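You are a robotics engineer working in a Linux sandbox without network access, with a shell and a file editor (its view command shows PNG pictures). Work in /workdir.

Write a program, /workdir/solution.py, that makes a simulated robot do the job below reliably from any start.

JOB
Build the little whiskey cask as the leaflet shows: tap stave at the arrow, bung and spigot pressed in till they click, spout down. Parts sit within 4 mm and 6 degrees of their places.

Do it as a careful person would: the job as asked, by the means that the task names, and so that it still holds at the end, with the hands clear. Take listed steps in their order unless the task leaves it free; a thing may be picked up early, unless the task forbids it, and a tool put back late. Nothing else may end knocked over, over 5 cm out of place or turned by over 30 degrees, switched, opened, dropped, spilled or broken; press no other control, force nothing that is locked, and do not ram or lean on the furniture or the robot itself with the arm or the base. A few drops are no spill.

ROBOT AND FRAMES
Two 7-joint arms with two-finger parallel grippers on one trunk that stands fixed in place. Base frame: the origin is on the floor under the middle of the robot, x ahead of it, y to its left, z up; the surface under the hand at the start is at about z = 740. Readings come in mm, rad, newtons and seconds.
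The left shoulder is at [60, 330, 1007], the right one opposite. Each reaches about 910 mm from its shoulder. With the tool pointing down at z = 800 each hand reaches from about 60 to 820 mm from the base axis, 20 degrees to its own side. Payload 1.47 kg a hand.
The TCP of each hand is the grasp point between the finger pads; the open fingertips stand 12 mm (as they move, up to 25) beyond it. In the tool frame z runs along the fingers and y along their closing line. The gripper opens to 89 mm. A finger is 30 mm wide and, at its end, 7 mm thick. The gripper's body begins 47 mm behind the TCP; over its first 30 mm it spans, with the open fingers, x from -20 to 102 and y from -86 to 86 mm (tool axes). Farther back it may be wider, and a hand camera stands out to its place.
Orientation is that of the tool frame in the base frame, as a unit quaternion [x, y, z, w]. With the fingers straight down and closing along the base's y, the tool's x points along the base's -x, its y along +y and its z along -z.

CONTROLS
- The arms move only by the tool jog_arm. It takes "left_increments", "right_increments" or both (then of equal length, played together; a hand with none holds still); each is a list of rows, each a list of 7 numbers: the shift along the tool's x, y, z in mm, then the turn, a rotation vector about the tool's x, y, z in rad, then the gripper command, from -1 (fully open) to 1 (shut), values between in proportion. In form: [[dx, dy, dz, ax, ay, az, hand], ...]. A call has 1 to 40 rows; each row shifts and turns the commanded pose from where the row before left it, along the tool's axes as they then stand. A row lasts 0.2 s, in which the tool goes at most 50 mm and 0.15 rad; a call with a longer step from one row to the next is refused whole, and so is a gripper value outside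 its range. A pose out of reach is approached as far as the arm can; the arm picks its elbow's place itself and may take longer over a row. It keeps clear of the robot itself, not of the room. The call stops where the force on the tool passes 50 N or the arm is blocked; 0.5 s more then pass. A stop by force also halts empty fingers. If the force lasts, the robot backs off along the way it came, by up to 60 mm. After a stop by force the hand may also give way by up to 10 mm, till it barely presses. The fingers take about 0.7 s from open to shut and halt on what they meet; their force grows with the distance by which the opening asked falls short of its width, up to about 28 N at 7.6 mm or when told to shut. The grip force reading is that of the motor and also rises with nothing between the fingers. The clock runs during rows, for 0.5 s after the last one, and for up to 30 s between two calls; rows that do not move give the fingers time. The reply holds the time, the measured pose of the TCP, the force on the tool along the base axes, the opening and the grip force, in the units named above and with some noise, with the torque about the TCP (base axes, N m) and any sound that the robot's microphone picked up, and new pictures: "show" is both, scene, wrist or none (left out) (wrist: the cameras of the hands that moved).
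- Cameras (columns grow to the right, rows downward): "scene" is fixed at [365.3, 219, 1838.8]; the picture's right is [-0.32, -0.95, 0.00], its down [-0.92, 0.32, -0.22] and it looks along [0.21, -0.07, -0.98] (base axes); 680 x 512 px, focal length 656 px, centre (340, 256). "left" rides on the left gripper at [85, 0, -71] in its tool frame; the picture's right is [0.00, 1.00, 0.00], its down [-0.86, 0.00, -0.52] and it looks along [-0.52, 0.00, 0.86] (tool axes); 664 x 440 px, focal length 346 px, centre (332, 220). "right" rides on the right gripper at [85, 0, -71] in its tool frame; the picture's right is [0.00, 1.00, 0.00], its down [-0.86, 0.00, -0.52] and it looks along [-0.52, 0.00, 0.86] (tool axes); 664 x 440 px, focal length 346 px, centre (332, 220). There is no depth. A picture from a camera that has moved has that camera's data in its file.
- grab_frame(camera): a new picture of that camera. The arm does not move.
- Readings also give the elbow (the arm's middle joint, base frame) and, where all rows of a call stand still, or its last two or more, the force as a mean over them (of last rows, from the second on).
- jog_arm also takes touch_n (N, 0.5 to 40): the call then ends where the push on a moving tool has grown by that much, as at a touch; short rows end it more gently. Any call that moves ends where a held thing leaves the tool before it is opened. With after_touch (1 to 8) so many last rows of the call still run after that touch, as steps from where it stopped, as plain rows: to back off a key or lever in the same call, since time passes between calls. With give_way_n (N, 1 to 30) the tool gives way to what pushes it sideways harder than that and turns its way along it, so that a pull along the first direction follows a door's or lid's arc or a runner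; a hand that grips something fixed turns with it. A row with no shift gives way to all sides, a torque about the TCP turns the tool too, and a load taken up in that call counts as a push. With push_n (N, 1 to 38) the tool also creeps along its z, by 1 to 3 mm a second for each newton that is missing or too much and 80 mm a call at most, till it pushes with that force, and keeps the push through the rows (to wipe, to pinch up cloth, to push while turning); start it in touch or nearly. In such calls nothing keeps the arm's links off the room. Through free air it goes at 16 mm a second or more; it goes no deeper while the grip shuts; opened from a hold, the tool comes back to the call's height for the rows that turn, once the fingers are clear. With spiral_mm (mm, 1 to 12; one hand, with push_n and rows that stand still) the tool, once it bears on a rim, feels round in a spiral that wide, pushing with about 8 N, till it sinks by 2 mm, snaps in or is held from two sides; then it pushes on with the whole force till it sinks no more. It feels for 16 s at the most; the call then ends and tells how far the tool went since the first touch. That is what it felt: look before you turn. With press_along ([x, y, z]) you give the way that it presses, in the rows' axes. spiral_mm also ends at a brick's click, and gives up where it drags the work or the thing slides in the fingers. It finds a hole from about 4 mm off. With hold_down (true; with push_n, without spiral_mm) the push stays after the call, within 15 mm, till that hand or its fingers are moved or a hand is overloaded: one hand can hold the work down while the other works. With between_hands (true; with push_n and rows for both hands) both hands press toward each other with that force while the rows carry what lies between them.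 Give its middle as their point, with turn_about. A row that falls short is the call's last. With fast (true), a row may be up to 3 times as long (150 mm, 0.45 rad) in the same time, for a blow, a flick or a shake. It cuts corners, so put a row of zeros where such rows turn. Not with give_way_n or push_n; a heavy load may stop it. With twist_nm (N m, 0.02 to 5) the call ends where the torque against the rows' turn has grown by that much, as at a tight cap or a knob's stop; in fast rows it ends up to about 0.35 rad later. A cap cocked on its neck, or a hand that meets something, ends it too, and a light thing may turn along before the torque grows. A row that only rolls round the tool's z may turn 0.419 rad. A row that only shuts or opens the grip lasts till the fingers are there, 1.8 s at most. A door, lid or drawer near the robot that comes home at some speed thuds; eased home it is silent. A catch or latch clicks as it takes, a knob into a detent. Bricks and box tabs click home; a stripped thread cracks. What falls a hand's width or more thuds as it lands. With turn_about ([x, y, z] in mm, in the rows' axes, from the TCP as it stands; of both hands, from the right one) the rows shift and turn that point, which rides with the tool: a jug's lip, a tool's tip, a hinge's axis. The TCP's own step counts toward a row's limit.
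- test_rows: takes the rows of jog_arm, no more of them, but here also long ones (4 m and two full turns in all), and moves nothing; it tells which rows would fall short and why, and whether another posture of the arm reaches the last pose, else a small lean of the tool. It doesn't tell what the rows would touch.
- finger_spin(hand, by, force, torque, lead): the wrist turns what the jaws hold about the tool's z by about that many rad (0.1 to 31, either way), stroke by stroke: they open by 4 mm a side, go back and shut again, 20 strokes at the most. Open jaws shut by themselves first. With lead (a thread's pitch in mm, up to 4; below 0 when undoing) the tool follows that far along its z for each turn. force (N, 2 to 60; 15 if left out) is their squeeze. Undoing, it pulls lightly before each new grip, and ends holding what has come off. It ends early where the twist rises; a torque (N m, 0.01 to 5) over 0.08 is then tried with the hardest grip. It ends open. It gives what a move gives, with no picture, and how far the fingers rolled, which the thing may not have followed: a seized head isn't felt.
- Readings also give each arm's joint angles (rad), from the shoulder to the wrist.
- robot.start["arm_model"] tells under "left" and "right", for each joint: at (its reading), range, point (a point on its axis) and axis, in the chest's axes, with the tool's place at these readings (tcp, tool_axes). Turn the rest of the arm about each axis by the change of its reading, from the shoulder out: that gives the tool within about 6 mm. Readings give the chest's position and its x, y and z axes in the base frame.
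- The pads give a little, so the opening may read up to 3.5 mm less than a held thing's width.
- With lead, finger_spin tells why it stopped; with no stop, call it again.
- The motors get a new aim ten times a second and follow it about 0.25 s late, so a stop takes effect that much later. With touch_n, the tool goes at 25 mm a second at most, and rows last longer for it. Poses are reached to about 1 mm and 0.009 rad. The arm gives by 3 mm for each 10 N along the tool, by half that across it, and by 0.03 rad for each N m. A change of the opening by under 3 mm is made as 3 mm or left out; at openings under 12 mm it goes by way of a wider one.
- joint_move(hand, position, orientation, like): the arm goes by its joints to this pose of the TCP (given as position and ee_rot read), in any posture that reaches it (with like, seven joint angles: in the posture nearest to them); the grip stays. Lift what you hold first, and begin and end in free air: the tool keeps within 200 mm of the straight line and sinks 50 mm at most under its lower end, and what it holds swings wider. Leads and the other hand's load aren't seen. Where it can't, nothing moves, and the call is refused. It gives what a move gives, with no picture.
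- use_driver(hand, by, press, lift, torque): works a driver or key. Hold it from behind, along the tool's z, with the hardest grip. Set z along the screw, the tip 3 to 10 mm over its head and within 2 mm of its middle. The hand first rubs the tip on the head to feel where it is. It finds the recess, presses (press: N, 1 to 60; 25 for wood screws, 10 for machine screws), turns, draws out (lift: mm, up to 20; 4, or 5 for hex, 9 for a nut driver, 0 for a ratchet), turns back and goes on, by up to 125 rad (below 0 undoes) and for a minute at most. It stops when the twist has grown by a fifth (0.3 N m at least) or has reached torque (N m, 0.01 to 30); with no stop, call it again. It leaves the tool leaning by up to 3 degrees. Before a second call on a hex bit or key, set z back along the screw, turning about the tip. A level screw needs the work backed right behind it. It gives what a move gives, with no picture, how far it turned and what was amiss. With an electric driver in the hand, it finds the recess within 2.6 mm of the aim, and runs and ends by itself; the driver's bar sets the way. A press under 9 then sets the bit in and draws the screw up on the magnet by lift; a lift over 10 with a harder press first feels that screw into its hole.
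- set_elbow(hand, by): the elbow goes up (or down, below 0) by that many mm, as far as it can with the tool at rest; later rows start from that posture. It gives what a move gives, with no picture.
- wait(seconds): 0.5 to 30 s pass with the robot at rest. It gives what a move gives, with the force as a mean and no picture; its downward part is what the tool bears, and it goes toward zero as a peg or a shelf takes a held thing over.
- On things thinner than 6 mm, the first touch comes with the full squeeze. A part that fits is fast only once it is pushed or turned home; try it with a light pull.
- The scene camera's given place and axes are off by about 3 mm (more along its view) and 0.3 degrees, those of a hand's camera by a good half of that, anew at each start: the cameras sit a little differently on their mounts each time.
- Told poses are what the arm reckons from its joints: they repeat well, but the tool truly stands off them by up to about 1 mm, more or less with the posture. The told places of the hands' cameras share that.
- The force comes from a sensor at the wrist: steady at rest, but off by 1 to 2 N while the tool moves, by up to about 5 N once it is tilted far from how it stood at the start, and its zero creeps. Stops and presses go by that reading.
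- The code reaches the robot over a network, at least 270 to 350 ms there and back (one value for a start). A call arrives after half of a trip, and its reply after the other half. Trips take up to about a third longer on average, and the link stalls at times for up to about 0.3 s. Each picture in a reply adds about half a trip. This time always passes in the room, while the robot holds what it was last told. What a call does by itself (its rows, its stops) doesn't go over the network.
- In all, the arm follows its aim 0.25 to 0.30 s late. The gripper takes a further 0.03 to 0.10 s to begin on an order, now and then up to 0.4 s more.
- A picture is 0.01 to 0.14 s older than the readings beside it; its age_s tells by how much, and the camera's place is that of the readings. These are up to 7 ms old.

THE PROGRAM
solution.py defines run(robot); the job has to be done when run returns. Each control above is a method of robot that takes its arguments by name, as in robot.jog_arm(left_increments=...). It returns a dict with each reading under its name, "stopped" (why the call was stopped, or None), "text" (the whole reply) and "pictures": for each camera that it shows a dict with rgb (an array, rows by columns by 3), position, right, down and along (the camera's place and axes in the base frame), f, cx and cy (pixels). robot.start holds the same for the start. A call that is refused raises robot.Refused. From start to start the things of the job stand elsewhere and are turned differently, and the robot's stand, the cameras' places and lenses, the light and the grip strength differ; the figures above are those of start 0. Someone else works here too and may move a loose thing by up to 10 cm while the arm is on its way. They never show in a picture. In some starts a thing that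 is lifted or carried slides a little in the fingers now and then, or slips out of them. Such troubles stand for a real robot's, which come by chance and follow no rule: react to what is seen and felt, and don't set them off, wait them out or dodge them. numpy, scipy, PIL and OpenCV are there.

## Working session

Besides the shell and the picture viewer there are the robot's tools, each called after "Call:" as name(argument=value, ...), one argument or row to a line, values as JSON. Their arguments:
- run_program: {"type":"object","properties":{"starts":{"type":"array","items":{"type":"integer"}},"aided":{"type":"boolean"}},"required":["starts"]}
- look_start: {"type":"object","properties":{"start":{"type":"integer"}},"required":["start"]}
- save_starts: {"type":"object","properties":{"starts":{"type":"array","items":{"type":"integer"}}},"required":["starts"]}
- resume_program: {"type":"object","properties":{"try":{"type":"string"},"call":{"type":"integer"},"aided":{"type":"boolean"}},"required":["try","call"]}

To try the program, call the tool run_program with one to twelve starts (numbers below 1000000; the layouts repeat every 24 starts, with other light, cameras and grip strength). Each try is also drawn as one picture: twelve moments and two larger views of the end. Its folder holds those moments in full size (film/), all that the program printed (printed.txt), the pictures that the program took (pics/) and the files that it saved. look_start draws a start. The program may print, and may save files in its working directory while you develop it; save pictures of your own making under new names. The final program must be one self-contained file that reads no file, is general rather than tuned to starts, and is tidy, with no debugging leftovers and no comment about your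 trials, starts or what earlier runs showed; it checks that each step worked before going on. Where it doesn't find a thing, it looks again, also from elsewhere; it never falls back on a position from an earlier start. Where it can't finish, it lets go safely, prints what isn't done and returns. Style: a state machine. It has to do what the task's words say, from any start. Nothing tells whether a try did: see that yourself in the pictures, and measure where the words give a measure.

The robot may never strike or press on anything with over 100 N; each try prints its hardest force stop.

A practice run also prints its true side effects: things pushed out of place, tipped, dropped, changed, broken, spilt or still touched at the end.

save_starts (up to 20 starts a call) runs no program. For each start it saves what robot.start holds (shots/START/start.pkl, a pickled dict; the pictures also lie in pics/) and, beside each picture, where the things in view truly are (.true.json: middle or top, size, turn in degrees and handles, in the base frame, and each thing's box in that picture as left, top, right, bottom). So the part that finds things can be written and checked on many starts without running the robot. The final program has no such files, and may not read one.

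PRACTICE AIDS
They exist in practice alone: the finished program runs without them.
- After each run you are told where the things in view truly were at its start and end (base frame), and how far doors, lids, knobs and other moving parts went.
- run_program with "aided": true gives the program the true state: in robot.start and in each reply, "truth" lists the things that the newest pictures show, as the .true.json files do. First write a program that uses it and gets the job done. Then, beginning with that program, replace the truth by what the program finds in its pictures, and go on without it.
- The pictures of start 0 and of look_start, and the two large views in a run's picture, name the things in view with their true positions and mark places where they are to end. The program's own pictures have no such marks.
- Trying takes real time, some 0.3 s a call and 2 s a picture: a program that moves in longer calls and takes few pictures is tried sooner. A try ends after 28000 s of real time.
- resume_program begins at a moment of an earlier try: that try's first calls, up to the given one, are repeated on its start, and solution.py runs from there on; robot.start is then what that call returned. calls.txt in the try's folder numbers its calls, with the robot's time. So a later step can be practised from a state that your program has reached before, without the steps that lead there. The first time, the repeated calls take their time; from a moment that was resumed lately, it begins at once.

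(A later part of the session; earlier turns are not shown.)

```bash
cd /workdir; cat src/60_grasp.py
```

```text
# ---------------------------------------------------------------- ways to take hold of a thing

TIP_GAP = 1.2
FAIR = 20.0  # grasps that cost more are a last resort
RUN_UP = 6.0  # between the fingertips and a thing that they are to push
SPAN = 62.0  # between two fingertips that press on a thing to slide it


class Grasp:
    """A way to hold a thing: the tool's pose in the thing's frame, the width it closes to, and what speaks against it.

    From a final grasp the thing can go into its place; from any other it has to be set down and taken anew.
    """

    def __init__(self, t, width, cost, final):
        self.pose, self.width, self.cost, self.final = t, width, cost, final
        self.opening = self.posture = self.above = self.poses = None


class Slide:
    """A way to slide a lying thing to a goal pose: pushed from behind, or pressed under two fingertips."""

    def __init__(self, shift, goal, cost, posture, above, poses, opening, pushed):
        self.shift, self.goal, self.cost, self.posture, self.above = shift, goal, cost, posture, above
        self.poses, self.opening, self.pushed = poses, opening, pushed


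def pinch(point, across, way, width, cost=0.0, final=False):
    """The two grasps that close along across and reach along way with their fingertips to the point."""
    for sign in (1, -1):
        t = pose(point, frame(way, np.cross(sign * np.asarray(across, float), way)))
        yield Grasp(backed(t, fingertip(width)), width, cost, final)


def leaning(corner, ahead, lean, width, cost, final):
    """Grasps from above that lean in a level direction, given by the fingertips' lower corner."""
    edge = np.cos(lean) * ahead + np.sin(lean) * Z
    return pinch(corner + 15.6 * edge * (1 if lean >= 0 else -1), np.cross(Z, ahead), np.sin(lean) * ahead - np.cos(lean) * Z,
                 width, cost, final)


def spun(grasps, count):
    return [Grasp(turn(2, 2 * np.pi * k / count) @ g.pose, g.width, g.cost, g.final) for g in grasps for k in range(count)]


def stave_grasps(aside):
    """By the faces of its top, so far aside of its middle, to set it in; by its edges or faces to move it."""
    grasps = [g for depth in (27, 21) for g in pinch((aside, -2.7, 62.5 - depth), Y, -Z, 11.6, (27 - depth) / 8, True)]
    for lean in rad([10, 30, 45, 60, 75, 90, 110, 130, 150]):
        for face, height in itertools.product((1, -1), (-44, -30, -18, -10, -3, 4, 11, 18, 25, 32, 40)):
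            way = face * np.sin(lean) * Y - np.cos(lean) * Z
            cost = 1.5 + abs(height) / 80 + 0.8 * np.sin(lean) ** 4
            grasps += pinch((0, 2, height) + way * (12 / max(np.sin(lean), 0.5)), X, way, 44.0 - abs(height) / 14, cost)
    for lean, height in itertools.product(rad([-130, -80, -50, -25, 0, 25, 50, 80, 130]), (46, 16, -3, -40)):
        way = np.sin(lean) * X - np.cos(lean) * Z
        grasps += pinch((0, -2, height) + way * 10, Y, way, 15.0 - abs(height) / 14, 1.8)
    return grasps


def hoop_grasps(radius):
    """By the wall."""
    return spun([g for lean in rad([0, -8, 8, -15, 15]) for g in
                 leaning(np.array([radius - 2.2, 15.6 * np.cos(lean) * (-1 if lean >= 0 else 1), 2.6 - 5 * abs(lean)]),
                         Y, lean, 4.4, 8 * abs(lean), True)], 16)


def head_grasps():
    """By the knob; or, to turn it over, by the plug on its underside."""
    grasps = [g for lean in rad([0, 12, 24, 36, 48]) for g in
              leaning(np.array([0, -max(2.3, 15.6 - 26 * lean), 15.6]), Y, lean, 31.8, 1.5 * lean, True)]
    for lean in rad([38, 50, 62]):
        grasps += [Grasp(turn(0, np.pi) @ g.pose, g.width, g.cost, False) for g in leaning(-6.7 * Z, Y, lean, 81.5, 2, False)]
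    return spun(grasps, 12)


def bung_grasps():
    """By the cap, the fingers clear of the shank, to set it in; else across its middle or by its ends."""
    grasps = []
    for lean in rad([0, 15, 30, 45, 60, 75]):
        grasps += leaning(np.array([0, -max(4, 15.6 - 22 * lean), 1.5 - 6 * lean]), Y, lean, 23.4, 1.2 * lean, True)
    for lean in rad([45, 70, 90, 110, 135, 160, 180]):
        way = np.sin(lean) * Y - np.cos(lean) * Z
        grasps += pinch(6.5 * Z + 9 * way, X, way, 23.4, 1.5)
    return spun(grasps + list(pinch(0.5 * Z + 8 * Y, Z, Y, 29, 1.8)), 24)


def spigot_grasps():
    """By the sides of its body, clear of the shank, to set it in; else by its sides or its ends."""
    grasps = []
    for lean, back in itertools.product(rad([0, 8, 16, 24, 32]), (0, 6, 12)):
        corner = np.array([-3 - back - 31.2 * np.cos(lean), 0, -6.4])
        grasps += leaning(corner, X, lean, 15.6, back / 10 + lean, True)
    for lean in rad(np.arange(0, 360, 22.5)):
        ways = np.sin(lean) * X - np.cos(lean) * Z, np.sin(lean) * Y - np.cos(lean) * Z
        grasps += pinch(-13.5 * X + 6 * ways[0], Y, ways[0], 15.6, 1.5)
        grasps += pinch(-4.8 * X + 6 * ways[1], X, ways[1], 44.4, 2.5)
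    return grasps


@functools.cache
def grasps_of(kind, aside=0.0):
    makers = {"stave": lambda: stave_grasps(aside), "hoop": lambda: hoop_grasps(kind.box[1, 0]),
              "head": head_grasps, "bung": bung_grasps, "spigot": spigot_grasps}
    return makers[kind.family]()


def squared(kind, t):
    """A tool's pose in a round thing's frame, spun so that it closes along the thing's x."""
    return turn(2, -bearing(t[:3, 1])) @ t if kind.round else t


def bite(kind, grasp):
    """The grasp centred on what lies between its pads, with the poorness of that hold added to its cost; or None."""
    points, tip = apply(inv(grasp.pose), kind.skin), fingertip(grasp.width)
    points = points[(np.abs(points[:, 0]) < 16.5) & (np.abs(points[:, 1]) < grasp.width / 2 + 7)
                    & (points[:, 2] < tip + 0.7) & (points[:, 2] > tip - 39)]
    sure = points[(np.abs(points[:, 0]) < 14.5) & (points[:, 2] < tip - 2.2)]
    if len(sure) < 10:
        return None
    low, high = sure[:, 1].min(), sure[:, 1].max()
    give = 1.5 if kind.family == "hoop" else 0.45
    patches = [sure[np.abs(sure[:, 1] - side) < give][:, ::2] for side in (low, high)]
    spread = min(norm(np.ptp(patch, axis=0)) for patch in patches)
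    depth = min(tip - patch[:, 1].min() for patch in patches)
    askew = norm(np.maximum(0, np.maximum(patches[0].min(0) - patches[1].max(0), patches[1].min(0) - patches[0].max(0))))
    snag = np.ptp(points[:, 1]) - (high - low)  # by how much wider it is just at the pads' edges
    if snag > 3 or askew > 2 or not -7 < high - low - grasp.width < 3:
        return None
    cost = grasp.cost + 6 / (spread + 2) + 0.2 * max(0, 7 - depth) + max(0, snag - give)
    cost += FAIR * (kind.family == "stave" and grasp.width > 30 and high - low < grasp.width - 4)  # only on the slopes of its edges
    return Grasp(grasp.pose @ pose(Y * (low + high) / 2), high - low, cost, grasp.final)


def fitted_in(thing, grasp, room):
    """The grasp drawn back as far as the fingers need, with the widest opening that has room; or None."""
    best, steepness = None, max(0.4, -(thing.pose @ grasp.pose)[2, 2])
    for play in (16, 9, 5):
        g, opening = grasp.pose, min(WIDE, grasp.width + play)
        for _ in range(5):
            gap = room.fingers(thing.pose @ g, opening, grasp.width - 2)
            if gap > TIP_GAP - 0.1:
                break
            g = backed(g, max((TIP_GAP - gap) / steepness, 1.5 * (gap < 0.5)))
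        held = bite(thing.kind, Grasp(g, grasp.width, grasp.cost + 0.15 * grasp.final * apart(g, grasp.pose)[0], grasp.final))
        if held is None:
            continue
        tool, held.opening = thing.pose @ held.pose, min(WIDE, held.width + play)
        beside = min(room.fingers(backed(tool, by), held.opening) for by in (3, 20, 45))
        if room.fingers(tool, held.opening, held.width - 2) > 0.6 and beside > 0.8:
            held.cost += 2.5 / min(beside, 3.5) + 4 / play
            if best is None or held.cost < best.cost:
                best = held
            if beside > 3:
                break
    return best


def way_out(thing, room, tool, width):
    """The first shift by which the thing comes free of its neighbours: upward, or else out from under them; or None."""
    near = apply(inv(thing.pose), room.patch(thing.middle, thing.kind.size / 2 + 50, fine=True).T)
    low, high = thing.kind.box + (2.0 if thing.kind.size < 100 else 4.0) * np.array([[1], [-1]])
    if thing.kind.family == "stave":
        high[1] = 0.5
    near = near[~((near > low) & (near < high)).all(1) & (norm(near) < thing.kind.size / 2 + 55)]

    def passes(shifts):
        swept = near - (shifts @ thing.pose[:3, :3])[:, None]
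        return ((swept > low) & (swept < high)).all(2).any(0).sum() < 3

    steps, ways = np.arange(3, 40, 3)[:, None], [Z, -tool[:3, 2], thing.pose[:3, 2] * np.sign(thing.pose[2, 2])]
    for way in ways[::-1] if thing.tilt < 0.3 else ways:
        if way[2] > 0.4 and passes(steps * way):
            return 25 * way
    for length, angle in itertools.product((24, 48), np.arange(8) * np.pi / 4):
        shift = length * heading(bearing(-thing.pose[:3, 0]) + angle) + Z
        if (passes(np.r_[steps / 39 * shift, shift + 2 * steps * Z])
                and all(room.fingers(t, width) > 0.5 for t in line(tool, shifted(tool, shift), 8))):
            return shift
    return None


def with_moves(arm, thing, grasp, room):
    """Adds the moves in and out to a fitted grasp; gives whether the arm can make them."""
    tool, kind = thing.pose @ grasp.pose, thing.kind
    gap = min(room.body(backed(tool, by), grasp.opening) for by in (0, 35, 70))
    own = min(box_distance(body_boxes(grasp.width), grasp.pose, kind.dots.T, 5) - 3,
              box_distance(finger_boxes(grasp.opening), grasp.pose, kind.skin.T, 2))
    shift = way_out(thing, room, tool, grasp.width) if gap > 1.5 and own > 0.3 else None
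    if shift is None:
        return False
    grasp.above, free = backed(tool, 75), shifted(tool, shift)
    inward = unit((arm.chain.shoulder - tool[:3, 3]) * (1, 1, 0))
    for rise, back in ((50, 0), (50, 15), (90, 0), (90, 30), (130, 0), (130, 40), (50, 0)):
        grasp.poses = [tool, free, shifted(free, rise * Z + back * inward)]
        if room.load(grasp.poses[2], Thing(kind, inv(grasp.pose))) > 20 and arm.chain.slack(grasp.poses[2]) > 8:
            break
    gap = min(gap, *(room.body(t, grasp.width) for t in line(tool, grasp.poses[2], 35)))
    grasp.posture, cost = arm.posture(room, grasp.above, grasp.poses) if gap > 1.5 else (None, np.inf)
    grasp.cost += cost + 4 / np.clip(gap, 1.5, 12) - 0.33
    return grasp.posture is not None


def best_grasp(arm, thing, grasps, room, finish, ceiling=np.inf):
    """The cheapest grasp that the arm can take, counting what finish says it costs to go on from it; or None."""
    tools = thing.pose @ np.array([grasp.pose for grasp in grasps])
    possible = (tools[:, 2, 2] < -0.25) & (arm.chain.slack(tools @ pose(-3 * Z)) > 0)
    queue = [(grasps[k].cost + 1.2 + arm.shuns(tools[k]), k, 0, grasps[k]) for k in np.flatnonzero(possible)]
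    heapq.heapify(queue)
    while queue and queue[0][0] < ceiling:
        _, k, stage, grasp = heapq.heappop(queue)
        if stage == 0:
            grasp = fitted_in(thing, grasp, room) if room.body(backed(tools[k], 12), grasp.width + 5, 5) > 0 else None
            if grasp is None:
                continue
            grasp.cost += arm.shuns(tools[k])
        elif stage == 1:
            if not with_moves(arm, thing, grasp, room):
                continue
        elif stage == 2:
            grasp.cost += finish(grasp)
        else:
            return grasp
        heapq.heappush(queue, (grasp.cost, k, stage + 1, grasp))
    return None


def propped_by(thing, others):
    """Whether the thing would stay as it is with only the bench and these others to rest on."""
    skin = thing.skin[::2]
    touching = skin[:, 2] < TABLE + 2.5
    for other in others:
        if norm(other.middle - thing.middle) < (other.kind.size + thing.kind.size) / 2:
            touching |= other.kind.tree.query(apply(inv(other.pose), skin), distance_upper_bound=2.8)[0] < 2.8
    toward = (skin[touching] - thing.middle)[:, :2] @ ring(1, 0, 12)[:, :2].T
    return touching.any() and toward.max(0).min() > -1.5


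# ---------------------------------------------------------------- sliding a thing to where it can be taken

def slid(thing, angle, shift, share=1.0):
    """The motion that turns a thing about its upright middle and shifts it."""
    return pose(thing.middle + share * shift) @ turn(2, share * angle) @ pose(-thing.middle)


def press_points(thing, shift):
    """Pairs of points on top of a lying thing for two fingertips, with a cost for each pair."""
    if thing.kind.family == "stave":
        across = unit(np.cross(thing.pose[:3, 2], Z))
        pairs = [(apply(thing.pose, np.outer((middle - SPAN / 2, middle + SPAN / 2), Z)) - 7 * across * (across @ unit(shift)),
                  abs(middle) / 25) for middle in (0, -22, 22)]
    else:
        radius = thing.kind.box[1, 0] - (1.2 if thing.kind.family == "hoop" else 10)
        pairs = [(thing.middle + radius * heading(angle + np.arcsin(SPAN / 2 / radius) * np.array([-1, 1])), 0)
                 for angle in np.arange(8) * np.pi / 4]
    skin = thing.skin
    for points, cost in pairs:
        points[:, 2] = [skin[norm((skin - point)[:, :2]) < 3, 2].max(initial=0) for point in points]
        if abs(points[0, 2] - points[1, 2]) < 0.4 * SPAN and points[:, 2].min() > TABLE:
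            yield points, cost


def drag_moves(arm, thing, angle, shift, room):
    """The handiest Slide that turns and shifts the thing so under two fingertips, or None."""
    count = int(max(norm(shift) / 3, abs(angle) / 0.055)) + 1
    motions = np.array([slid(thing, angle, shift, k / count) for k in range(count + 1)])
    options, best = [], None
    for (a, b), cost in press_points(thing, shift):
        along = unit(b - a)
        aside = unit(np.cross(along, Z))
        for lean, sign in itertools.product(rad([-52, -36, -20, 20, 36, 52]), (1, -1)):
            way = np.sin(lean) * aside + np.cos(lean) * np.cross(along, aside)
            r = frame(way, np.cross(sign * along, way))
            tool = pose((a + b) / 2, r) @ pose((15.5 * np.sign(r[2, 0]), 0, -fingertip(SPAN - 7)))
            options.append((cost + abs(abs(lean) - 0.5) + arm.shuns(tool), motions @ tool))
    for cost, poses in sorted(options, key=lambda option: option[0]):
        if (best is None or cost < best.cost) and arm.chain.slack(poses).min() > 4:
            some = list(poses[np.unique(np.linspace(0, count, 5).astype(int))])
            above, away = (shifted(backed(t, 45), 35 * Z) for t in (poses[0], poses[-1]))
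            if all(room.fingers(t, SPAN - 7) > 2 and room.body(t, SPAN - 7) > 6 for t in [above, *some, away]):
                q, extra = arm.posture(room, above, some + [away])
                if q is not None and (best is None or cost + extra < best.cost):
                    best = Slide(shift, motions[-1] @ thing.pose, cost + extra, q, above, [*poses, away], SPAN - 7, False)
    return best if best and best.cost < 6 else None


@functools.cache
def finger_ends(opening):
    points = surface_points(box_quads(finger_boxes(opening)), 2.0)
    return points[points[:, 2] > fingertip(opening) - 32]


def push_poses(stave, shift, room):
    """Tool poses with the fingertips RUN_UP behind the end or edge of a stave, with their cost and opening."""
    way = unit(shift)
    axes = np.c_[way, np.cross(Z, way), Z]
    skin = (stave.skin - stave.middle * (1, 1, 0)) @ axes
    back = skin[skin[:, 0] < skin[:, 0].min() + 3]
    leans = rad([0, -18, 18, -34, 34, -48, 48])
    stances = [(lean, turn(1, lean), opening) for lean in leans for opening in ((0.0, 14.0) if back[0, 0] < -40 else (45.0,))]
    stances += [(lean, turn(0, lean) @ turn(2, np.pi / 2), 0.0) for lean in leans]
    for (lean, stance, opening), half in itertools.product(stances, QUARTERS[::2]):
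        r = (stance @ turn(0, np.pi) @ half)[:3, :3]
        tips = finger_ends(opening) @ r.T
        for floor in (TABLE, TABLE + 6):
            height = floor + 2.2 - tips[:, 2].min()
            level = tips[(tips[:, 2] + height > back[:, 2].min() - 3) & (tips[:, 2] + height < back[:, 2].max() + 1)]
            front = level[level[:, 0] > level[:, 0].max(initial=-np.inf) - 2]
            if len(front) and np.ptp(front[:, 1]) > 9:
                place = (back[:, 0].min() - RUN_UP - front[:, 0].max(), -(front[:, 1].min() + front[:, 1].max()) / 2, height)
                tool = pose(stave.middle * (1, 1, 0) + axes @ place, axes @ r)
                if all(room.fingers(t, opening) > 1.5 for t in [tool, *line(tool, shifted(tool, shift + RUN_UP * way), 15)]):
                    yield abs(lean) + 20 / np.ptp(front[:, 1]), tool, opening
                    break


def push_moves(arm, stave, shift, room):
    """The handiest Slide that pushes a stave so far along or across itself, or None."""
    best = None
    for cost, start, opening in sorted(push_poses(stave, shift, room), key=lambda option: option[0]):
        cost, end = cost + arm.shuns(start), shifted(start, shift + RUN_UP * unit(shift))
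        above, away = (shifted(backed(t, 25), 45 * Z) for t in (start, shifted(end, -RUN_UP * unit(shift))))
        poses = [start, end, away]
        if (best is None or cost < best.cost) and arm.chain.slack(np.array([above, *poses])).min() > 4:
            own = min(box_distance(finger_boxes(opening), inv(stave.pose) @ t, stave.kind.skin.T, 3) for t in line(above, start, 8))
            if own > 1 and all(room.body(t, opening) > 6 for t in [above, *line(start, end, 30), *poses]):
                q, extra = arm.posture(room, above, poses)
                if q is not None and (best is None or cost + extra < best.cost):
                    best = Slide(shift, shifted(stave.pose, shift), cost + extra, q, above, poses, opening, True)
    return best if best and best.cost < 8 else None


def best_slide(arm, thing, grasps, room, plan):
    """A slide after which plan finds a grasp; failing that, one that brings the thing nearer; or None."""
    stave, options = thing.kind.family == "stave", []
    dots = apply(thing.pose, thing.kind.dots * (0.85 if stave else 1, 1, 1))  # a stave's edges may brush past things
    sunk = np.maximum(room.buried(dots), 0)
    tips = np.array([apply(g.pose, grid((-12, 12), (-g.width / 2 - 8, g.width / 2 + 8), [fingertip(g.width) - 7])) for g in grasps])
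    held, costs = np.array([g.pose for g in grasps]), np.array([g.cost for g in grasps])
    # Pressed fingertips draw a thing only over the bare bench, and turn it for certain only where it rocks under both.
    on_bench = room.buried(thing.middle * (1, 1, 0) + (TABLE + 3) * Z) < 0
    turning = 1 if stave and thing.pose[2, 1] < 0 else 5
    ways = list(enumerate(ring(1, 0, 12) @ about(2, bearing(thing.pose[:3, 2])).T))
    moves = [(0, length * way, True) for length in (14, 35, 70, 110) for k, way in ways if stave and k % 3 == 0]
    moves += [(angle, shift, False) for angle in rad([0, -30, 30, -55, 55] if stave else [0]) if on_bench
              for shift in [np.zeros(3)] + [length * way for length in (14, 35, 70, 110) for _, way in ways]]
    for angle, shift, pushed in moves:
        path = [apply(slid(thing, angle, shift, share), dots) for share in np.linspace(0.1, 1, 10)]
        buried = room.buried(np.array(path))
        if (angle or shift.any()) and ((buried > np.maximum(2.5, sunk.max() + 1)).sum(1) <= 2).all():
            goal = slid(thing, angle, shift) @ thing.pose
            tools = goal @ held
            fine = (arm.chain.slack(tools) > 12) & (tools[:, 2, 2] < -0.55) & (room.buried(apply(goal, tips)).max(1) < 0)
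            nearer = norm((thing.middle - arm.chain.shoulder)[:2]) - norm((thing.middle + shift - arm.chain.shoulder)[:2])
            cost = costs[fine].min() + 6 / np.sqrt(fine.sum()) if fine.any() else 20 - nearer / 10
            options.append((cost + turning * abs(angle) + norm(shift) / 70 + 2 * (not pushed), angle, shift, pushed, nearer))
    fallback, tries = None, 0
    for _, angle, shift, pushed, nearer in sorted(options, key=lambda option: option[0])[:70]:
        slide = push_moves(arm, thing, shift, room) if pushed else drag_moves(arm, thing, angle, shift, room)
        if slide is not None:
            if tries < 12 and plan(Thing(thing.kind, slide.goal)) is not None:
                return slide
            tries += 1
            fallback = slide if fallback is None and (nearer > 25 or not on_bench and norm(shift) > 50) else fallback
            if tries >= 12 and fallback is not None:
                break
    return fallback
```

```bash
cd /workdir; cat src/70_bench.py src/75_plan.py
```

```text
# ---------------------------------------------------------------- what is known of the bench

# Camera places and the points that they look at, to see all of the bench from two sides at least.
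SURVEY = {"right": [((400, -250), (440, -210)), ((580, -280), (600, -230)), ((720, -200), (770, -180)),
                    ((620, -40), (660, -60)), ((430, -50), (460, -80))],
          "left": [((390, 170), (440, 190)), ((570, 130), (590, 170)), ((740, 180), (770, 200)),
                   ((770, 450), (800, 430)), ((570, 490), (590, 430)), ((390, 460), (450, 410))]}
BENCH_LOW, BENCH_HIGH = np.array([240, -460, TABLE]), np.array([1020, 680, TABLE])
PARTS = {"head": 1, "iron hoop": 1, "copper hoop": 1, "brass hoop": 1, "spigot": 1, "bung": 1, "oak stave": 8}

# The leaflet's steps, and each part's place in the stand's frame.
STEPS = ["tap stave"] + ["oak stave"] * 7 + ["iron hoop", "copper hoop", "brass hoop", "head", "bung", "spigot"]
IRON_STEP, HEAD_STEP, BUNG_STEP, SPIGOT_STEP = 8, 11, 12, 13
PLACES = [turn(2, (k - 2) * np.pi / 4) @ pose((0, APOTHEM + 9.1, GROOVE_FLOOR + 62.5)) for k in range(8)]
PLACES += [pose((GROOVE_FLOOR + height) * Z) for height in (69.3, 89.8, 111, 117, 145.3)] + [pose((62.6, 0, 67.2), HALF_TURN)]
STAVE_TOPS, HEAD_TOP = GROOVE_FLOOR + 125, 28.3
CASK = Shape(*(apply(place, stave_rings()) for place in PLACES[:8]))
NEARBY = (1, 1, 1, 0.015, 0.015, 0.015)
GLARE = 0.55  # the share of a known thing's colour that glare may wash out


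def sheet(rings, spacing=12.0):
    return surface_points(Shape(rings, spacing=1e3).quads, spacing)


class Bench:
    """The things on the bench, and the looking that keeps that knowledge fresh."""

    def __init__(self, robot):
        reading = dict(robot.start)
        self.left, self.right = Arm(robot, "left", reading), Arm(robot, "right", reading)
        self.left.other, self.right.other = self.right, self.left
        self.fixed = {}  # stand, rack, holder and leaflet by name
        self.loose = []
        self.built = {}  # the parts of the cask by their steps
        # Until the bench has been seen, all the room that things could take up is out of bounds.
        self.bounds = sheet([block((200, 1100), (-650, 750), [TABLE])[0], block((200, 1100), (-650, 750), [885])[0]])
        self.bounds = np.r_[self.bounds, sheet([block((780, 1100), (-650, 750), [TABLE])[0], block((930, 1100), (-650, 750), [1010])[0]])]
        self.side = 0.0  # how far to the right the job's things reach
        self.strays = np.zeros((0, 3))  # oak that no stave accounts for

    @property
    def things(self):
        return [*self.fixed.values(), *self.loose, *self.built.values()]

    @property
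    def stand(self):
        return self.fixed["stand"].pose

    def place(self, step):
        return self.stand @ PLACES[step]

    def misplaced(self, step, thing):
        """How far a part is from a step's place, in mm and rad."""
        place = self.place(step)
        if thing.kind.round:
            place = pose(place[:3, 3], frame(place[:3, 2], thing.pose[:3, 0]))
        return np.array(apart(thing.pose, place))

    def all_of(self, name):
        return [thing for thing in self.loose if name in (thing.kind.name, thing.kind.family)]

    def room(self, arm, without=(), extra=(), alone=False, bounded=True):
        """What the arm has to keep clear of: things, bounds, the trunk and, unless alone, the other arm."""
        points, things = [self.bounds[:len(self.bounds) * bounded], self.strays], [*self.things, *extra]
        centres, radii = grid([-20], [0], np.arange(700, 1150, 80)), np.full(6, 150)
        if not alone:
            other = arm.other
            points.append(apply(other.tool, surface_points(box_quads(other.boxes()), 7)))
            things += [other.load] if other.held else []
            more = other.chain.balls(other.q)
            centres, radii = np.r_[centres, more[0]], np.r_[radii, more[1] + 10]
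        return Room([thing for thing in things if thing not in without], np.concatenate(points), (centres, radii))

    def screens(self, *shown):
        """The surfaces that may hide those things: all others, and what the hands hold."""
        return quads_of([thing for thing in self.things if thing not in shown] + [arm.load for arm in (self.left, self.right) if arm.held])

    # ------------------------------------------------------------ getting about

    def park(self, arm):
        """Out of the other arm's way, high over its own side of the bench."""
        if abs(arm.tool[1, 3]) < 380 or arm.tool[2, 3] < 980:
            room = self.room(arm)
            q, _ = arm.posture(room, pose((420, 430 * np.sign(arm.chain.shoulder[1]), 1030), frame(0.3 * X - Z, X)), near=0)
            if q is not None:
                arm.travel(room, q)

    def go(self, arm, q, onward=()):
        """To a posture; the other arm makes way for that and for the onward tool poses."""
        postures = [q]
        for t in [step for a, b in zip([arm.chain.tool(q), *onward], onward) for step in line(a, b)]:
            postures += [posture for posture in [arm.chain.follow(postures[-1], t)] if posture is not None]
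        if arm.crowded(postures + list(np.linspace(arm.q, q, 6)[1:])):
            self.park(arm.other)
        arm.travel(self.room(arm), q)

    def look(self, arm, target, eyes, without=()):
        """A view of the target from the handiest of the eyes, or None where there is none."""
        room = self.room(arm)
        q = arm.viewpoint(room, self.room(arm, without, alone=True, bounded=False), np.asarray(target, float), eyes)
        if q is None:
            return None
        arm.travel(room, q)
        if not arm.held and arm.width < WIDE - 4:
            arm.grip(WIDE)
        return arm.snap()

    def side_view(self, arm, thing, away_from=()):
        """A close view of a thing from a side that differs from those of the given eyes."""
        eyes = []
        for angle, (rise, distance) in itertools.product(np.arange(8) * np.pi / 4, ((1.15, 215), (0.85, 230), (1.05, 290))):
            way = np.cos(rise) * heading(angle) + np.sin(rise) * Z
            likeness = max((way @ unit(eye - thing.middle) for eye in away_from), default=0)
            eyes.append((thing.middle + way * distance, 8 * max(0, likeness - 0.7) + (distance - 215) / 100))
        return self.look(arm, thing.middle, eyes, [thing])

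    # ------------------------------------------------------------ surveying

    def sweep(self, arm, shift):
        self.park(arm.other)
        views = []
        for place, aim in SURVEY[arm.side]:
            eye = np.r_[np.add(place, shift), 1110]
            inward = unit((arm.chain.shoulder - eye) * (1, 1, 0))
            views.append(self.look(arm, np.r_[aim, TABLE], [(eye + inward * by, by / 30) for by in (0, 25, 50, 90)], self.things))
        return [v for v in views if v]

    def search(self, name, views, most=1, least=0.5, height=135):
        """Only the hoops and the head are looked for as far right as the neighbouring kit."""
        low = BENCH_LOW if KINDS[name].family in ("hoop", "head") else np.maximum(BENCH_LOW, (0, -250, 0))
        return find(KINDS[name], views, low, BENCH_HIGH + height * Z, self.things, most, least)

    def forget_moved(self, views):
        """Drops from its lists what the views no longer show in its place."""
        if "stand" in self.fixed:
            stand = self.fixed["stand"]
            seen = refined(stand.kind, stand.pose, views, self.screens(stand))
            if seen.score < 0.3:
                seen = self.find_stand(views) or seen
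            if seen.score > 0.2 and np.dot(apart(seen.pose, stand.pose), (1, 60)) > 2.5:
                self.move_stand(seen.pose)
        self.fixed = {name: thing for name, thing in self.fixed.items() if name == "stand" or self.recheck(thing, views)}
        self.loose = [thing for thing in self.loose if self.recheck(thing, views, 0.5)]
        for step in sorted(self.built, reverse=True):
            if step < BUNG_STEP and not self.recheck(self.built[step], views, 0.3):
                del self.built[step]
            elif step >= IRON_STEP:
                break  # what went in before is held fast by this part

    def find_stand(self, views):
        """The stand, turned so that its x axis points to the arrow's yellow label; or None."""
        label = grid((72, 78, 84), (-13, 13), [11])
        for stand in find(KINDS["stand"], views, BENCH_LOW, BENCH_HIGH + 45 * Z, (), 2, 0.22):
            screens = quads_of(self.loose)
            shares = [colour_share(LABEL, apply(stand.pose @ quarter, label), views, screens) for quarter in QUARTERS]
            if np.argmax(shares) == 0 and shares[0] > 0.2:
                return stand
        return None

    def find_fixed(self, views):
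        stand = None if "stand" in self.fixed else self.find_stand(views)
        self.fixed.update({"stand": stand} if stand else {})
        for name, height in (("rack", 10), ("holder", 8), ("leaflet", 135)):
            if name not in self.fixed:
                self.fixed.update({name: thing for thing in self.search(name, views, least=0.22, height=height)})

    def find_loose(self, views):
        """Looks for the parts that are neither built in nor known; gives the names of those still missing."""
        missing, tall = [], 135 + 55 * bool(self.built)
        for name, count in PARTS.items():
            kind = KINDS[name]
            count -= sum(thing.kind is kind or thing.kind.family == kind.family == "stave" for thing in self.things)
            if count > 0:
                least, height = (0.5, tall) if kind.family == "stave" else (0.38, tall if self.built else 60)
                found = self.search(name, views, count, least, height)
                self.loose += found
                missing += [name] * (count - len(found))
        if not any(thing.kind.name == "tap stave" for thing in self.things):
            self.tell_tap_stave(views)
        hull = Hull(KINDS["oak stave"], views, BENCH_LOW, BENCH_HIGH + tall * Z, self.things) if "oak stave" in missing else None
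        self.strays = np.zeros((0, 3)) if hull is None else hull.solid_points()
        return missing

    def search_cask(self, names, views):
        """Looks closely all round the cask for parts that lie on, in or against it."""
        middle, views = self.stand[:3, 3] + 70 * Z, list(views)
        for arm, angles in ((self.right, (-2.7, -1.6, -0.7)), (self.left, (2.7, 1.6, 0.7))):
            self.park(arm.other)
            for angle in angles:
                eyes = [(middle + 270 * (np.cos(rise) * heading(angle + by) + np.sin(rise) * Z), rise + abs(by))
                        for rise in (0.75, 1.0, 1.2) for by in (0, 0.4 * np.sign(angle))]
                views += [v for v in [self.look(arm, middle, eyes, self.things)] if v]
        for name in names:
            self.loose += find(KINDS[name], views, middle - (135, 135, 70), middle + (135, 135, 135), self.things, 1, 0.45, True)

    def tell_tap_stave(self, views):
        """The tap stave is the one with brass where the boss would be."""
        shares = []
        for stave in self.all_of("stave"):
            points = apply(stave.pose @ BOSS, ring(8.8, 0.5, 10))
            facing = [v for v in views if unit(apply(inv(stave.pose @ BOSS), v.eye))[2] > 0.2]
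            uv = [v.project(points[~v.hidden(points, self.screens(stave))]) for v in facing]
            seen = sum(sample(v.open, u).sum() for v, u in zip(facing, uv))
            brass = sum(sample(v.open - v.misfit(BOSS_BRASS), u).sum() for v, u in zip(facing, uv))
            shares.append((brass / (seen + 3), stave))
        share, stave = max(shares, key=lambda pair: pair[0], default=(0, None))
        if share > 0.3:
            stave.kind = KINDS["tap stave"]

    def set_bounds(self):
        """The wall behind the leaflet, the leaflet's props, and the neighbouring kit to the right of the parts."""
        leaflet = self.fixed["leaflet"].pose
        foot, wall = leaflet[0, 3] - 100, leaflet[0, 3] + 105
        side = self.side = min(self.side, *(thing.dots[:, 1].min() - 32 for thing in self.things))
        self.bounds = np.concatenate([
            apply(leaflet, sheet([block((-94, 96), (-210, 210), [0])[0], block((55, 60), (-210, 210), [260])[0]], 7)),
            grid([wall], np.arange(-650, 750, 12), np.arange(TABLE, 1350, 12)),
            sheet(block((500, wall), (side - 350, side), (TABLE, 862))),
            sheet([block((foot, wall), (side - 450, side - 60), [TABLE])[0], block((foot + 150, wall), (side - 450, side - 60), [1005])[0]])])

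    def set_up_camera(self, arm, views):
        """Calibrates the hand's camera on the stand, seen with the hand turned three ways; gives the stand's pose."""
        self.park(arm.other)
        stand, room = self.fixed["stand"], self.room(arm)
        out = (stand.pose[:3, 3] - arm.chain.shoulder) * (1, 1, 0)
        middle = stand.pose[:3, 3] - unit(out) * max(0, norm(out) - 650)
        views = list(views)
        for angle in (-1.6, 0, 1.6):
            for height in (150, 190, 230):
                q, _ = arm.posture(room, pose(middle + height * Z, frame(-Z, heading(bearing(out) + angle))))
                if q is not None and room.whole(arm.chain, q, WIDE, None) > 15:
                    arm.travel(room, q)
                    views.append(arm.snap())
                    break
        t, arm.mount = calibrate(STAND, stand.pose, views, arm.mount, self.screens(stand), tool=inv(arm.camera))
        return t

    # ------------------------------------------------------------ keeping track

    def refit(self, thing, views, least=0.45):
        """Moves a thing to where the views show it, if they bear it out nearby; the last view has to agree."""
        screens = self.screens(thing)
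        new = (settled if thing in self.loose else refined)(thing.kind, thing.pose, views, screens, tint=GLARE)
        shown = views[-1].shown_edges(thing.kind.shape, new.pose, screens)
        agreed = views[-1].agreement(thing.kind.shape, new.pose, shown) + 5 > 0.7 * least * shown[1].sum()
        if new.score > least and agreed:
            thing.pose, thing.score = new.pose, new.score
        return new.score > least and agreed

    def recheck(self, thing, views, least=0.22):
        """Whether the views leave a thing where it was; its pose follows what they show of a small shift."""
        screens, core = self.screens(thing), thing.core
        shown = sum(sample(v.open, v.project(core[~v.hidden(core, screens)])).sum() for v in views) / len(core)
        if shown < 0.9:
            return True
        new = refined(thing.kind, thing.pose, views, screens, np.minimum(NEARBY, thing.kind.slack).tolist(), tint=GLARE / 2)
        if new.score > max(0.45, 0.8 * thing.score) and thing not in self.built.values():
            thing.pose = new.pose
        return new.score > least

    def move_stand(self, t):
        motion = t @ inv(self.stand)
        for thing in (self.fixed["stand"], *self.built.values()):
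            thing.pose = motion @ thing.pose

    def watch(self, arm):
        """Has the arm's camera watch the stand from its own side, and follows the stand if that has shifted."""
        stand, sign, posted = self.fixed["stand"], np.sign(arm.chain.shoulder[1]), arm.post is not None
        eyes = [(stand.pose[:3, 3] + heading(sign * angle) * out + 0.58 * out * Z, abs(angle - 1.95) + (out - 345) / 60)
                for angle in (1.95, 1.7, 2.2, 1.45) for out in (345, 420)]
        view = arm.snap() if posted else self.look(arm, stand.pose[:3, 3] + (-45, -20 * sign, 120), eyes, self.things)
        if view is None:
            raise Trouble(f"the {arm.side} camera has no place to watch from")
        screens = self.screens(stand)
        seen = refined(stand.kind, stand.pose, [view], screens)
        if seen.score < 0.2:
            raise Trouble("the stand isn't where it was")
        if np.dot(apart(seen.pose, stand.pose), (1, 60)) > (1.5 if posted else 5):
            self.move_stand(seen.pose)
        if not posted:
            arm.post = calibrate(STAND, stand.pose, [view], arm.mount, screens, PINNED)[1]

    def check_load(self, arm, views):
        """Measures how the held thing sits between the fingers."""
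        arm.check_hold()
        kind, tool = arm.held.kind, arm.tool
        screens, pads = quads_of(self.things), pose(Z * (fingertip(arm.width) - 12))
        best = refined(kind, arm.load.pose, views, screens, IN_HAND, tool[:3, :3], GLARE)
        for angle, slide in itertools.product((0, 0.1, -0.1, 0.22, -0.22, 0.4, -0.4), (0, 5, 11, 18)):
            if best.score < 0.62 and (angle or slide) and slide < kind.size / 5:
                t = shifted(tool @ pads @ turn(1, angle) @ inv(pads) @ arm.held.pose, -slide * Z)
                thing = refined(kind, t, views, screens, IN_HAND, tool[:3, :3], GLARE)
                best = thing if thing.score > best.score + 0.03 else best
        if best.score < 0.38:
            raise Trouble(f"the {kind.name} can't be made out in the hand")
        arm.held = Thing(kind, inv(tool) @ best.pose, best.score)


# ---------------------------------------------------------------- deciding what to take, how, and where to put it

# How a thing may be set down to be taken anew: its turn about x, and what speaks against that.
# A head that is stood aslant on its rim lies down with its knob up.
STANCES = {"stave": [(0, 0), (np.pi / 2, 4), (-np.pi / 2, 4)], "bung": [(np.pi / 2, 2), (-np.pi / 2, 2)],
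           "hoop": [(0, 3)], "head": [(0, 3), (1.3, 7), (-1.3, 7)]}
SPINS = [turn(2, k * np.pi / 6) for k in range(12)]
# Where the spigot rests upright with its spout in a hole: in the holder's ring, or at either end of a socket of the rack.
SEATS = {"holder": [pose((0, -28, 29.6)) @ spin @ pose(19.4 * X) for spin in SPINS],
         "rack": [pose((x, y, 29)) @ spin @ pose(30.7 * X) for x, y in SOCKETS for spin in SPINS[3::6]]}


class Planner(Bench):
    """Plans on what is known of the bench, and moves nothing."""

    @property
    def due(self):
        """The leaflet's first step that is still to do, or None."""
        return next((step for step in range(len(STEPS)) if step not in self.built), None)

    def usual_arm(self, kind):
        return self.right if kind.family in ("hoop", "head") else self.left

    def ways_in(self, step, tool):
        """The ways into a step's place with the tool so on the part: a cost, and the part's poses from free air on."""
        place, family = self.place(step), KINDS[STEPS[step]].family
        if family == "stave":
            # Leaning in on the way down, about its foot, it takes less of the arm's reach.
            low, foot = place @ pose((0, 7, 22)), pose(-62.5 * Z)
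            return [(2 * lean, [low @ pose((0, 55 * lean, 128)) @ foot @ turn(0, lean) @ inv(foot), low, place]) for lean in (0, 0.14, 0.28)]
        if family == "spigot":
            return [(0, [place @ pose(start) for start in ((-45, 0, 25), (-24, 0, 0), (0, 0, 0))])]
        # The fingertips have to stay above the staves, or the head's knob.
        tips = apply(tool, grid((-15.6, 15.6), (-9, 9), [fingertip(10)]))[:, 2].min()
        floor = STAVE_TOPS - PLACES[step][2, 3] if family == "hoop" else 0
        end = shifted(place, max(0, floor + 1.5 - tips) * Z)
        return [(0, [shifted(end @ spin, 35 * Z), end @ spin]) for spin in SPINS]

    def free_spots(self, arm, thing):
        """Places on the bench near the arm that will need the thing, with their cost and the room round them."""
        points = thinned(np.concatenate([self.strays] + [other.dots for other in self.things if other is not thing]), 7)
        usual = self.usual_arm(thing.kind)
        home = np.array([410, np.sign(usual.chain.shoulder[1]) * (270 if arm is usual else 90)])
        places = grid(np.arange(340, 620, 20), np.arange(-380, 540, 20))
        gaps = np.minimum(cKDTree(points[:, :2]).query(places)[0], norm(places - self.stand[:2, 3]) - 90)
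        tall = points[points[:, 2] > TABLE + 55, :2]
        wide = np.minimum(gaps, cKDTree(tall).query(places)[0] - 45) if len(tall) else gaps
        costs = norm(places - home) / 200 + 25 / np.clip(wide, 1, 90) + 1e3 * (wide < 36)
        spots = []
        for k in np.argsort(costs):
            if costs[k] < 3 and len(spots) < 6 and all(norm(places[k] - place) > 55 for place, _, _ in spots):
                spots.append((places[k], costs[k], gaps[k]))
        return spots

    def seats(self, spigot):
        """Some free seats from which the spigot can be taken to its place."""
        arm, seats = self.usual_arm(spigot.kind), []
        every = [base.pose @ seat for name, base in self.fixed.items() for seat in SEATS.get(name, [])]
        for seat in sorted(every, key=lambda t: -min(arm.chain.slack(t @ turn(0, np.pi)), 120) - norm((t - self.stand)[:2, 3]) / 3):
            free = all(norm(other.dots - seat[:3, 3]).min() > 45 for other in self.loose if other is not spigot)
            if free and len(seats) < 5 and sum(apart(seat, other)[1] < 0.7 for other in seats) < 2:
                seats += [seat] * bool(self.grasp_for(arm, Thing(spigot.kind, seat), self.room(arm, [spigot], alone=True), True, [], 7))
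        return seats

    def ways_down(self, arm, thing):
        """The same for setting a thing down where it can be taken anew."""
        if thing.kind.family == "spigot":
            return [(2, [shifted(seat, 45 * Z), seat]) for seat in self.seats(thing)]
        ways = []
        for (place, cost, gap), (angle, extra) in itertools.product(self.free_spots(arm, thing), STANCES[thing.kind.family]):
            corners = apply(turn(0, angle), thing.kind.shape.corners)
            if gap > norm(corners[:, :2]).max() + 10 and not (angle and thing.laid):
                goals = [pose(np.r_[place, TABLE - corners[:, 2].min()]) @ spin @ turn(0, angle) for spin in SPINS]
                ways += [(cost + extra, [shifted(goal, 45 * Z), goal]) for goal in goals]
        return ways

    def best_way(self, arm, room, tool, width, ways):
        """The cheapest of the ways that the arm can go with the tool so on its load: cost, first posture and poses."""
        best = np.inf, None, None
        for extra, poses in sorted(ways, key=lambda way: way[0]):
            tools = [t @ tool for t in poses] + [backed(poses[-1] @ tool, 50)]
            if extra + 0.3 < best[0] and tools[-1][2, 2] < -0.2 and arm.chain.slack(np.array(tools)).min() > 2:
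                gap = min(room.body(t, width + 12, 14) for t in tools)
                if gap > 2 and room.fingers(tools[-2], width + 12, width, 1) > -1.5:
                    q, cost = arm.posture(room, tools[0], tools[1:], near=0.05)
                    best = min(best, (cost + extra + 4 / gap - 0.33, q, poses), key=lambda option: option[0])
        return best

    def at_hand(self, thing):
        """Whether setting the thing down anew could bring nothing."""
        arm = self.usual_arm(thing.kind)
        upright = thing.tilt < 0.06 and abs(thing.skin[:, 2].min() - TABLE) < 3
        return upright and norm((thing.middle - arm.chain.shoulder)[:2]) < 520 and norm((thing.middle - self.stand[:3, 3])[:2]) > 140

    def grasp_for(self, arm, thing, room, due, down, ceiling):
        """The best grasp to put a thing in its place, if it is due, or else to set it down by one of those ways."""
        step, kind = self.due, thing.kind
        aside = -2.0 if kind.family == "stave" and (step - 1) % 8 in self.built and (step + 1) % 8 not in self.built else 0.0

        def finish(grasp):
            tool, cost = squared(kind, grasp.pose), np.inf
            if grasp.final and due:
                cost = self.best_way(arm, room, tool, grasp.width, self.ways_in(step, tool))[0]
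            grasp.final = cost < np.inf
            return cost if grasp.final else self.best_way(arm, room, tool, grasp.width, down)[0]

        return best_grasp(arm, thing, [g for g in grasps_of(kind, aside) if down or g.final and due], room, finish, ceiling)

    def plan_any_grasp(self, arm, thing, due, ceiling=np.inf):
        return self.plan_grasp(arm, thing, due, ceiling)

    def plan_grasp(self, arm, thing, due, ceiling=FAIR):
        down = [] if self.at_hand(thing) else self.ways_down(arm, thing)
        return self.grasp_for(arm, thing, self.room(arm, [thing], alone=True), due, down, ceiling)

    def plan_poke(self, arm, point, way, alone):
        """The posture 30 mm short of pushing the shut fingertips on a point along a direction, and the tool's pose there."""
        room, best = self.room(arm, alone=alone), (np.inf, None, None)
        for lean, spin, roll in itertools.product(rad([0, 14, 28, 42, 56]), SPINS, SPINS[::3]):
            r = frame(way, Z + 0.01 * X) @ (spin @ turn(1, lean) @ roll)[:3, :3]
            tool = pose(point, r) @ pose(-np.sign((way @ r).round(2)) * (14.6, 6, fingertip(0)))
            start = shifted(tool, -30 * way)
            if 3 * lean + 0.3 < best[0] and r[2, 2] < -0.3 and min(room.body(t, 0) for t in (tool, start)) > 12:
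                q, cost = arm.posture(room, start, [shifted(tool, 15 * way)], near=0.05)
                best = min(best, (cost + 3 * lean, q, tool), key=lambda option: option[0])
        if best[1] is None:
            raise Trouble(f"the {arm.side} hand can't get at the cask")
        return best[1:]

    def plan_slide(self, arm, thing, due, rival=None):
        """The best slide after which the thing can be taken, unless another thing has one already."""
        def grasp_after(moved):
            kept, thing.pose = thing.pose, moved.pose
            grasp = self.plan_grasp(arm, thing, due)
            thing.pose = kept
            return grasp

        lying = abs(thing.pose[2, 2]) < 0.4 if thing.kind.family == "stave" else thing.tilt < 0.3
        if thing.kind.size < 100 or not lying or rival is not None:
            return None
        return best_slide(arm, thing, grasps_of(thing.kind), self.room(arm, [thing], alone=True), grasp_after)

    def hemmed_in(self):
        """The loose things that could no longer be taken once the cask stands."""
        cask = [Thing(KINDS[STEPS[step]], self.place(step)) for step in range(8)]
        return [thing for thing in self.loose if thing.kind.name != "tap stave" and thing.kind.family != "spigot"
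                and norm((thing.middle - self.stand[:3, 3])[:2]) < 230
                and not any(best_grasp(arm, thing, grasps_of(thing.kind), self.room(arm, [thing], cask, alone=True), lambda grasp: 0, 9)
                            for arm in (self.usual_arm(thing.kind), self.usual_arm(thing.kind).other))]

    def candidates(self):
        """Rounds of (planner, thing, whether it is due) to try in turn, till one of a round has a plan."""
        wanted, staves = self.all_of(STEPS[self.due]), self.all_of("stave")
        leaning = [stave for stave in staves if not propped_by(stave, self.fixed.values())
                   and propped_by(stave, [t for t in self.things if t is not stave])]
        leaners = {stave: [other for other in leaning if other is not stave and norm(other.middle - stave.middle) < 130
                           and not propped_by(other, [t for t in self.things if t not in (stave, other)])] for stave in staves}
        free = [thing for thing in wanted if not leaners.get(thing)]
        upon = [other for thing in wanted for other in leaners.get(thing, []) if other not in wanted]
        near = [other for other in self.loose if other not in wanted and any(norm(other.middle - t.middle) < 150 for t in wanted)]
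        rounds = [(self.plan_grasp, self.hemmed_in() if not self.built else []), (self.plan_grasp, free), (self.plan_grasp, upon),
                  (self.plan_grasp, [thing for thing in wanted if thing not in free]), (self.plan_slide, wanted),
                  (self.plan_grasp, near), (self.plan_any_grasp, wanted), (self.plan_slide, near), (self.plan_any_grasp, near)]
        return [[(planner, thing, thing in wanted) for thing in things] for planner, things in rounds]

    def next_move(self):
        """The arm, the thing, its planner and the plan for what comes next; or None."""
        for options in self.candidates():
            for usual in (True, False):
                best = None
                for planner, thing, due in sorted(options, key=lambda option: option[1].tilt):
                    arm = self.usual_arm(thing.kind) if usual else self.usual_arm(thing.kind).other
                    plan = functools.partial(planner, arm, thing, due)
                    action = plan(best[3].cost) if best else plan()
                    best = (arm, thing, plan, action) if action else best
                if best:
                    return best
        return None
```

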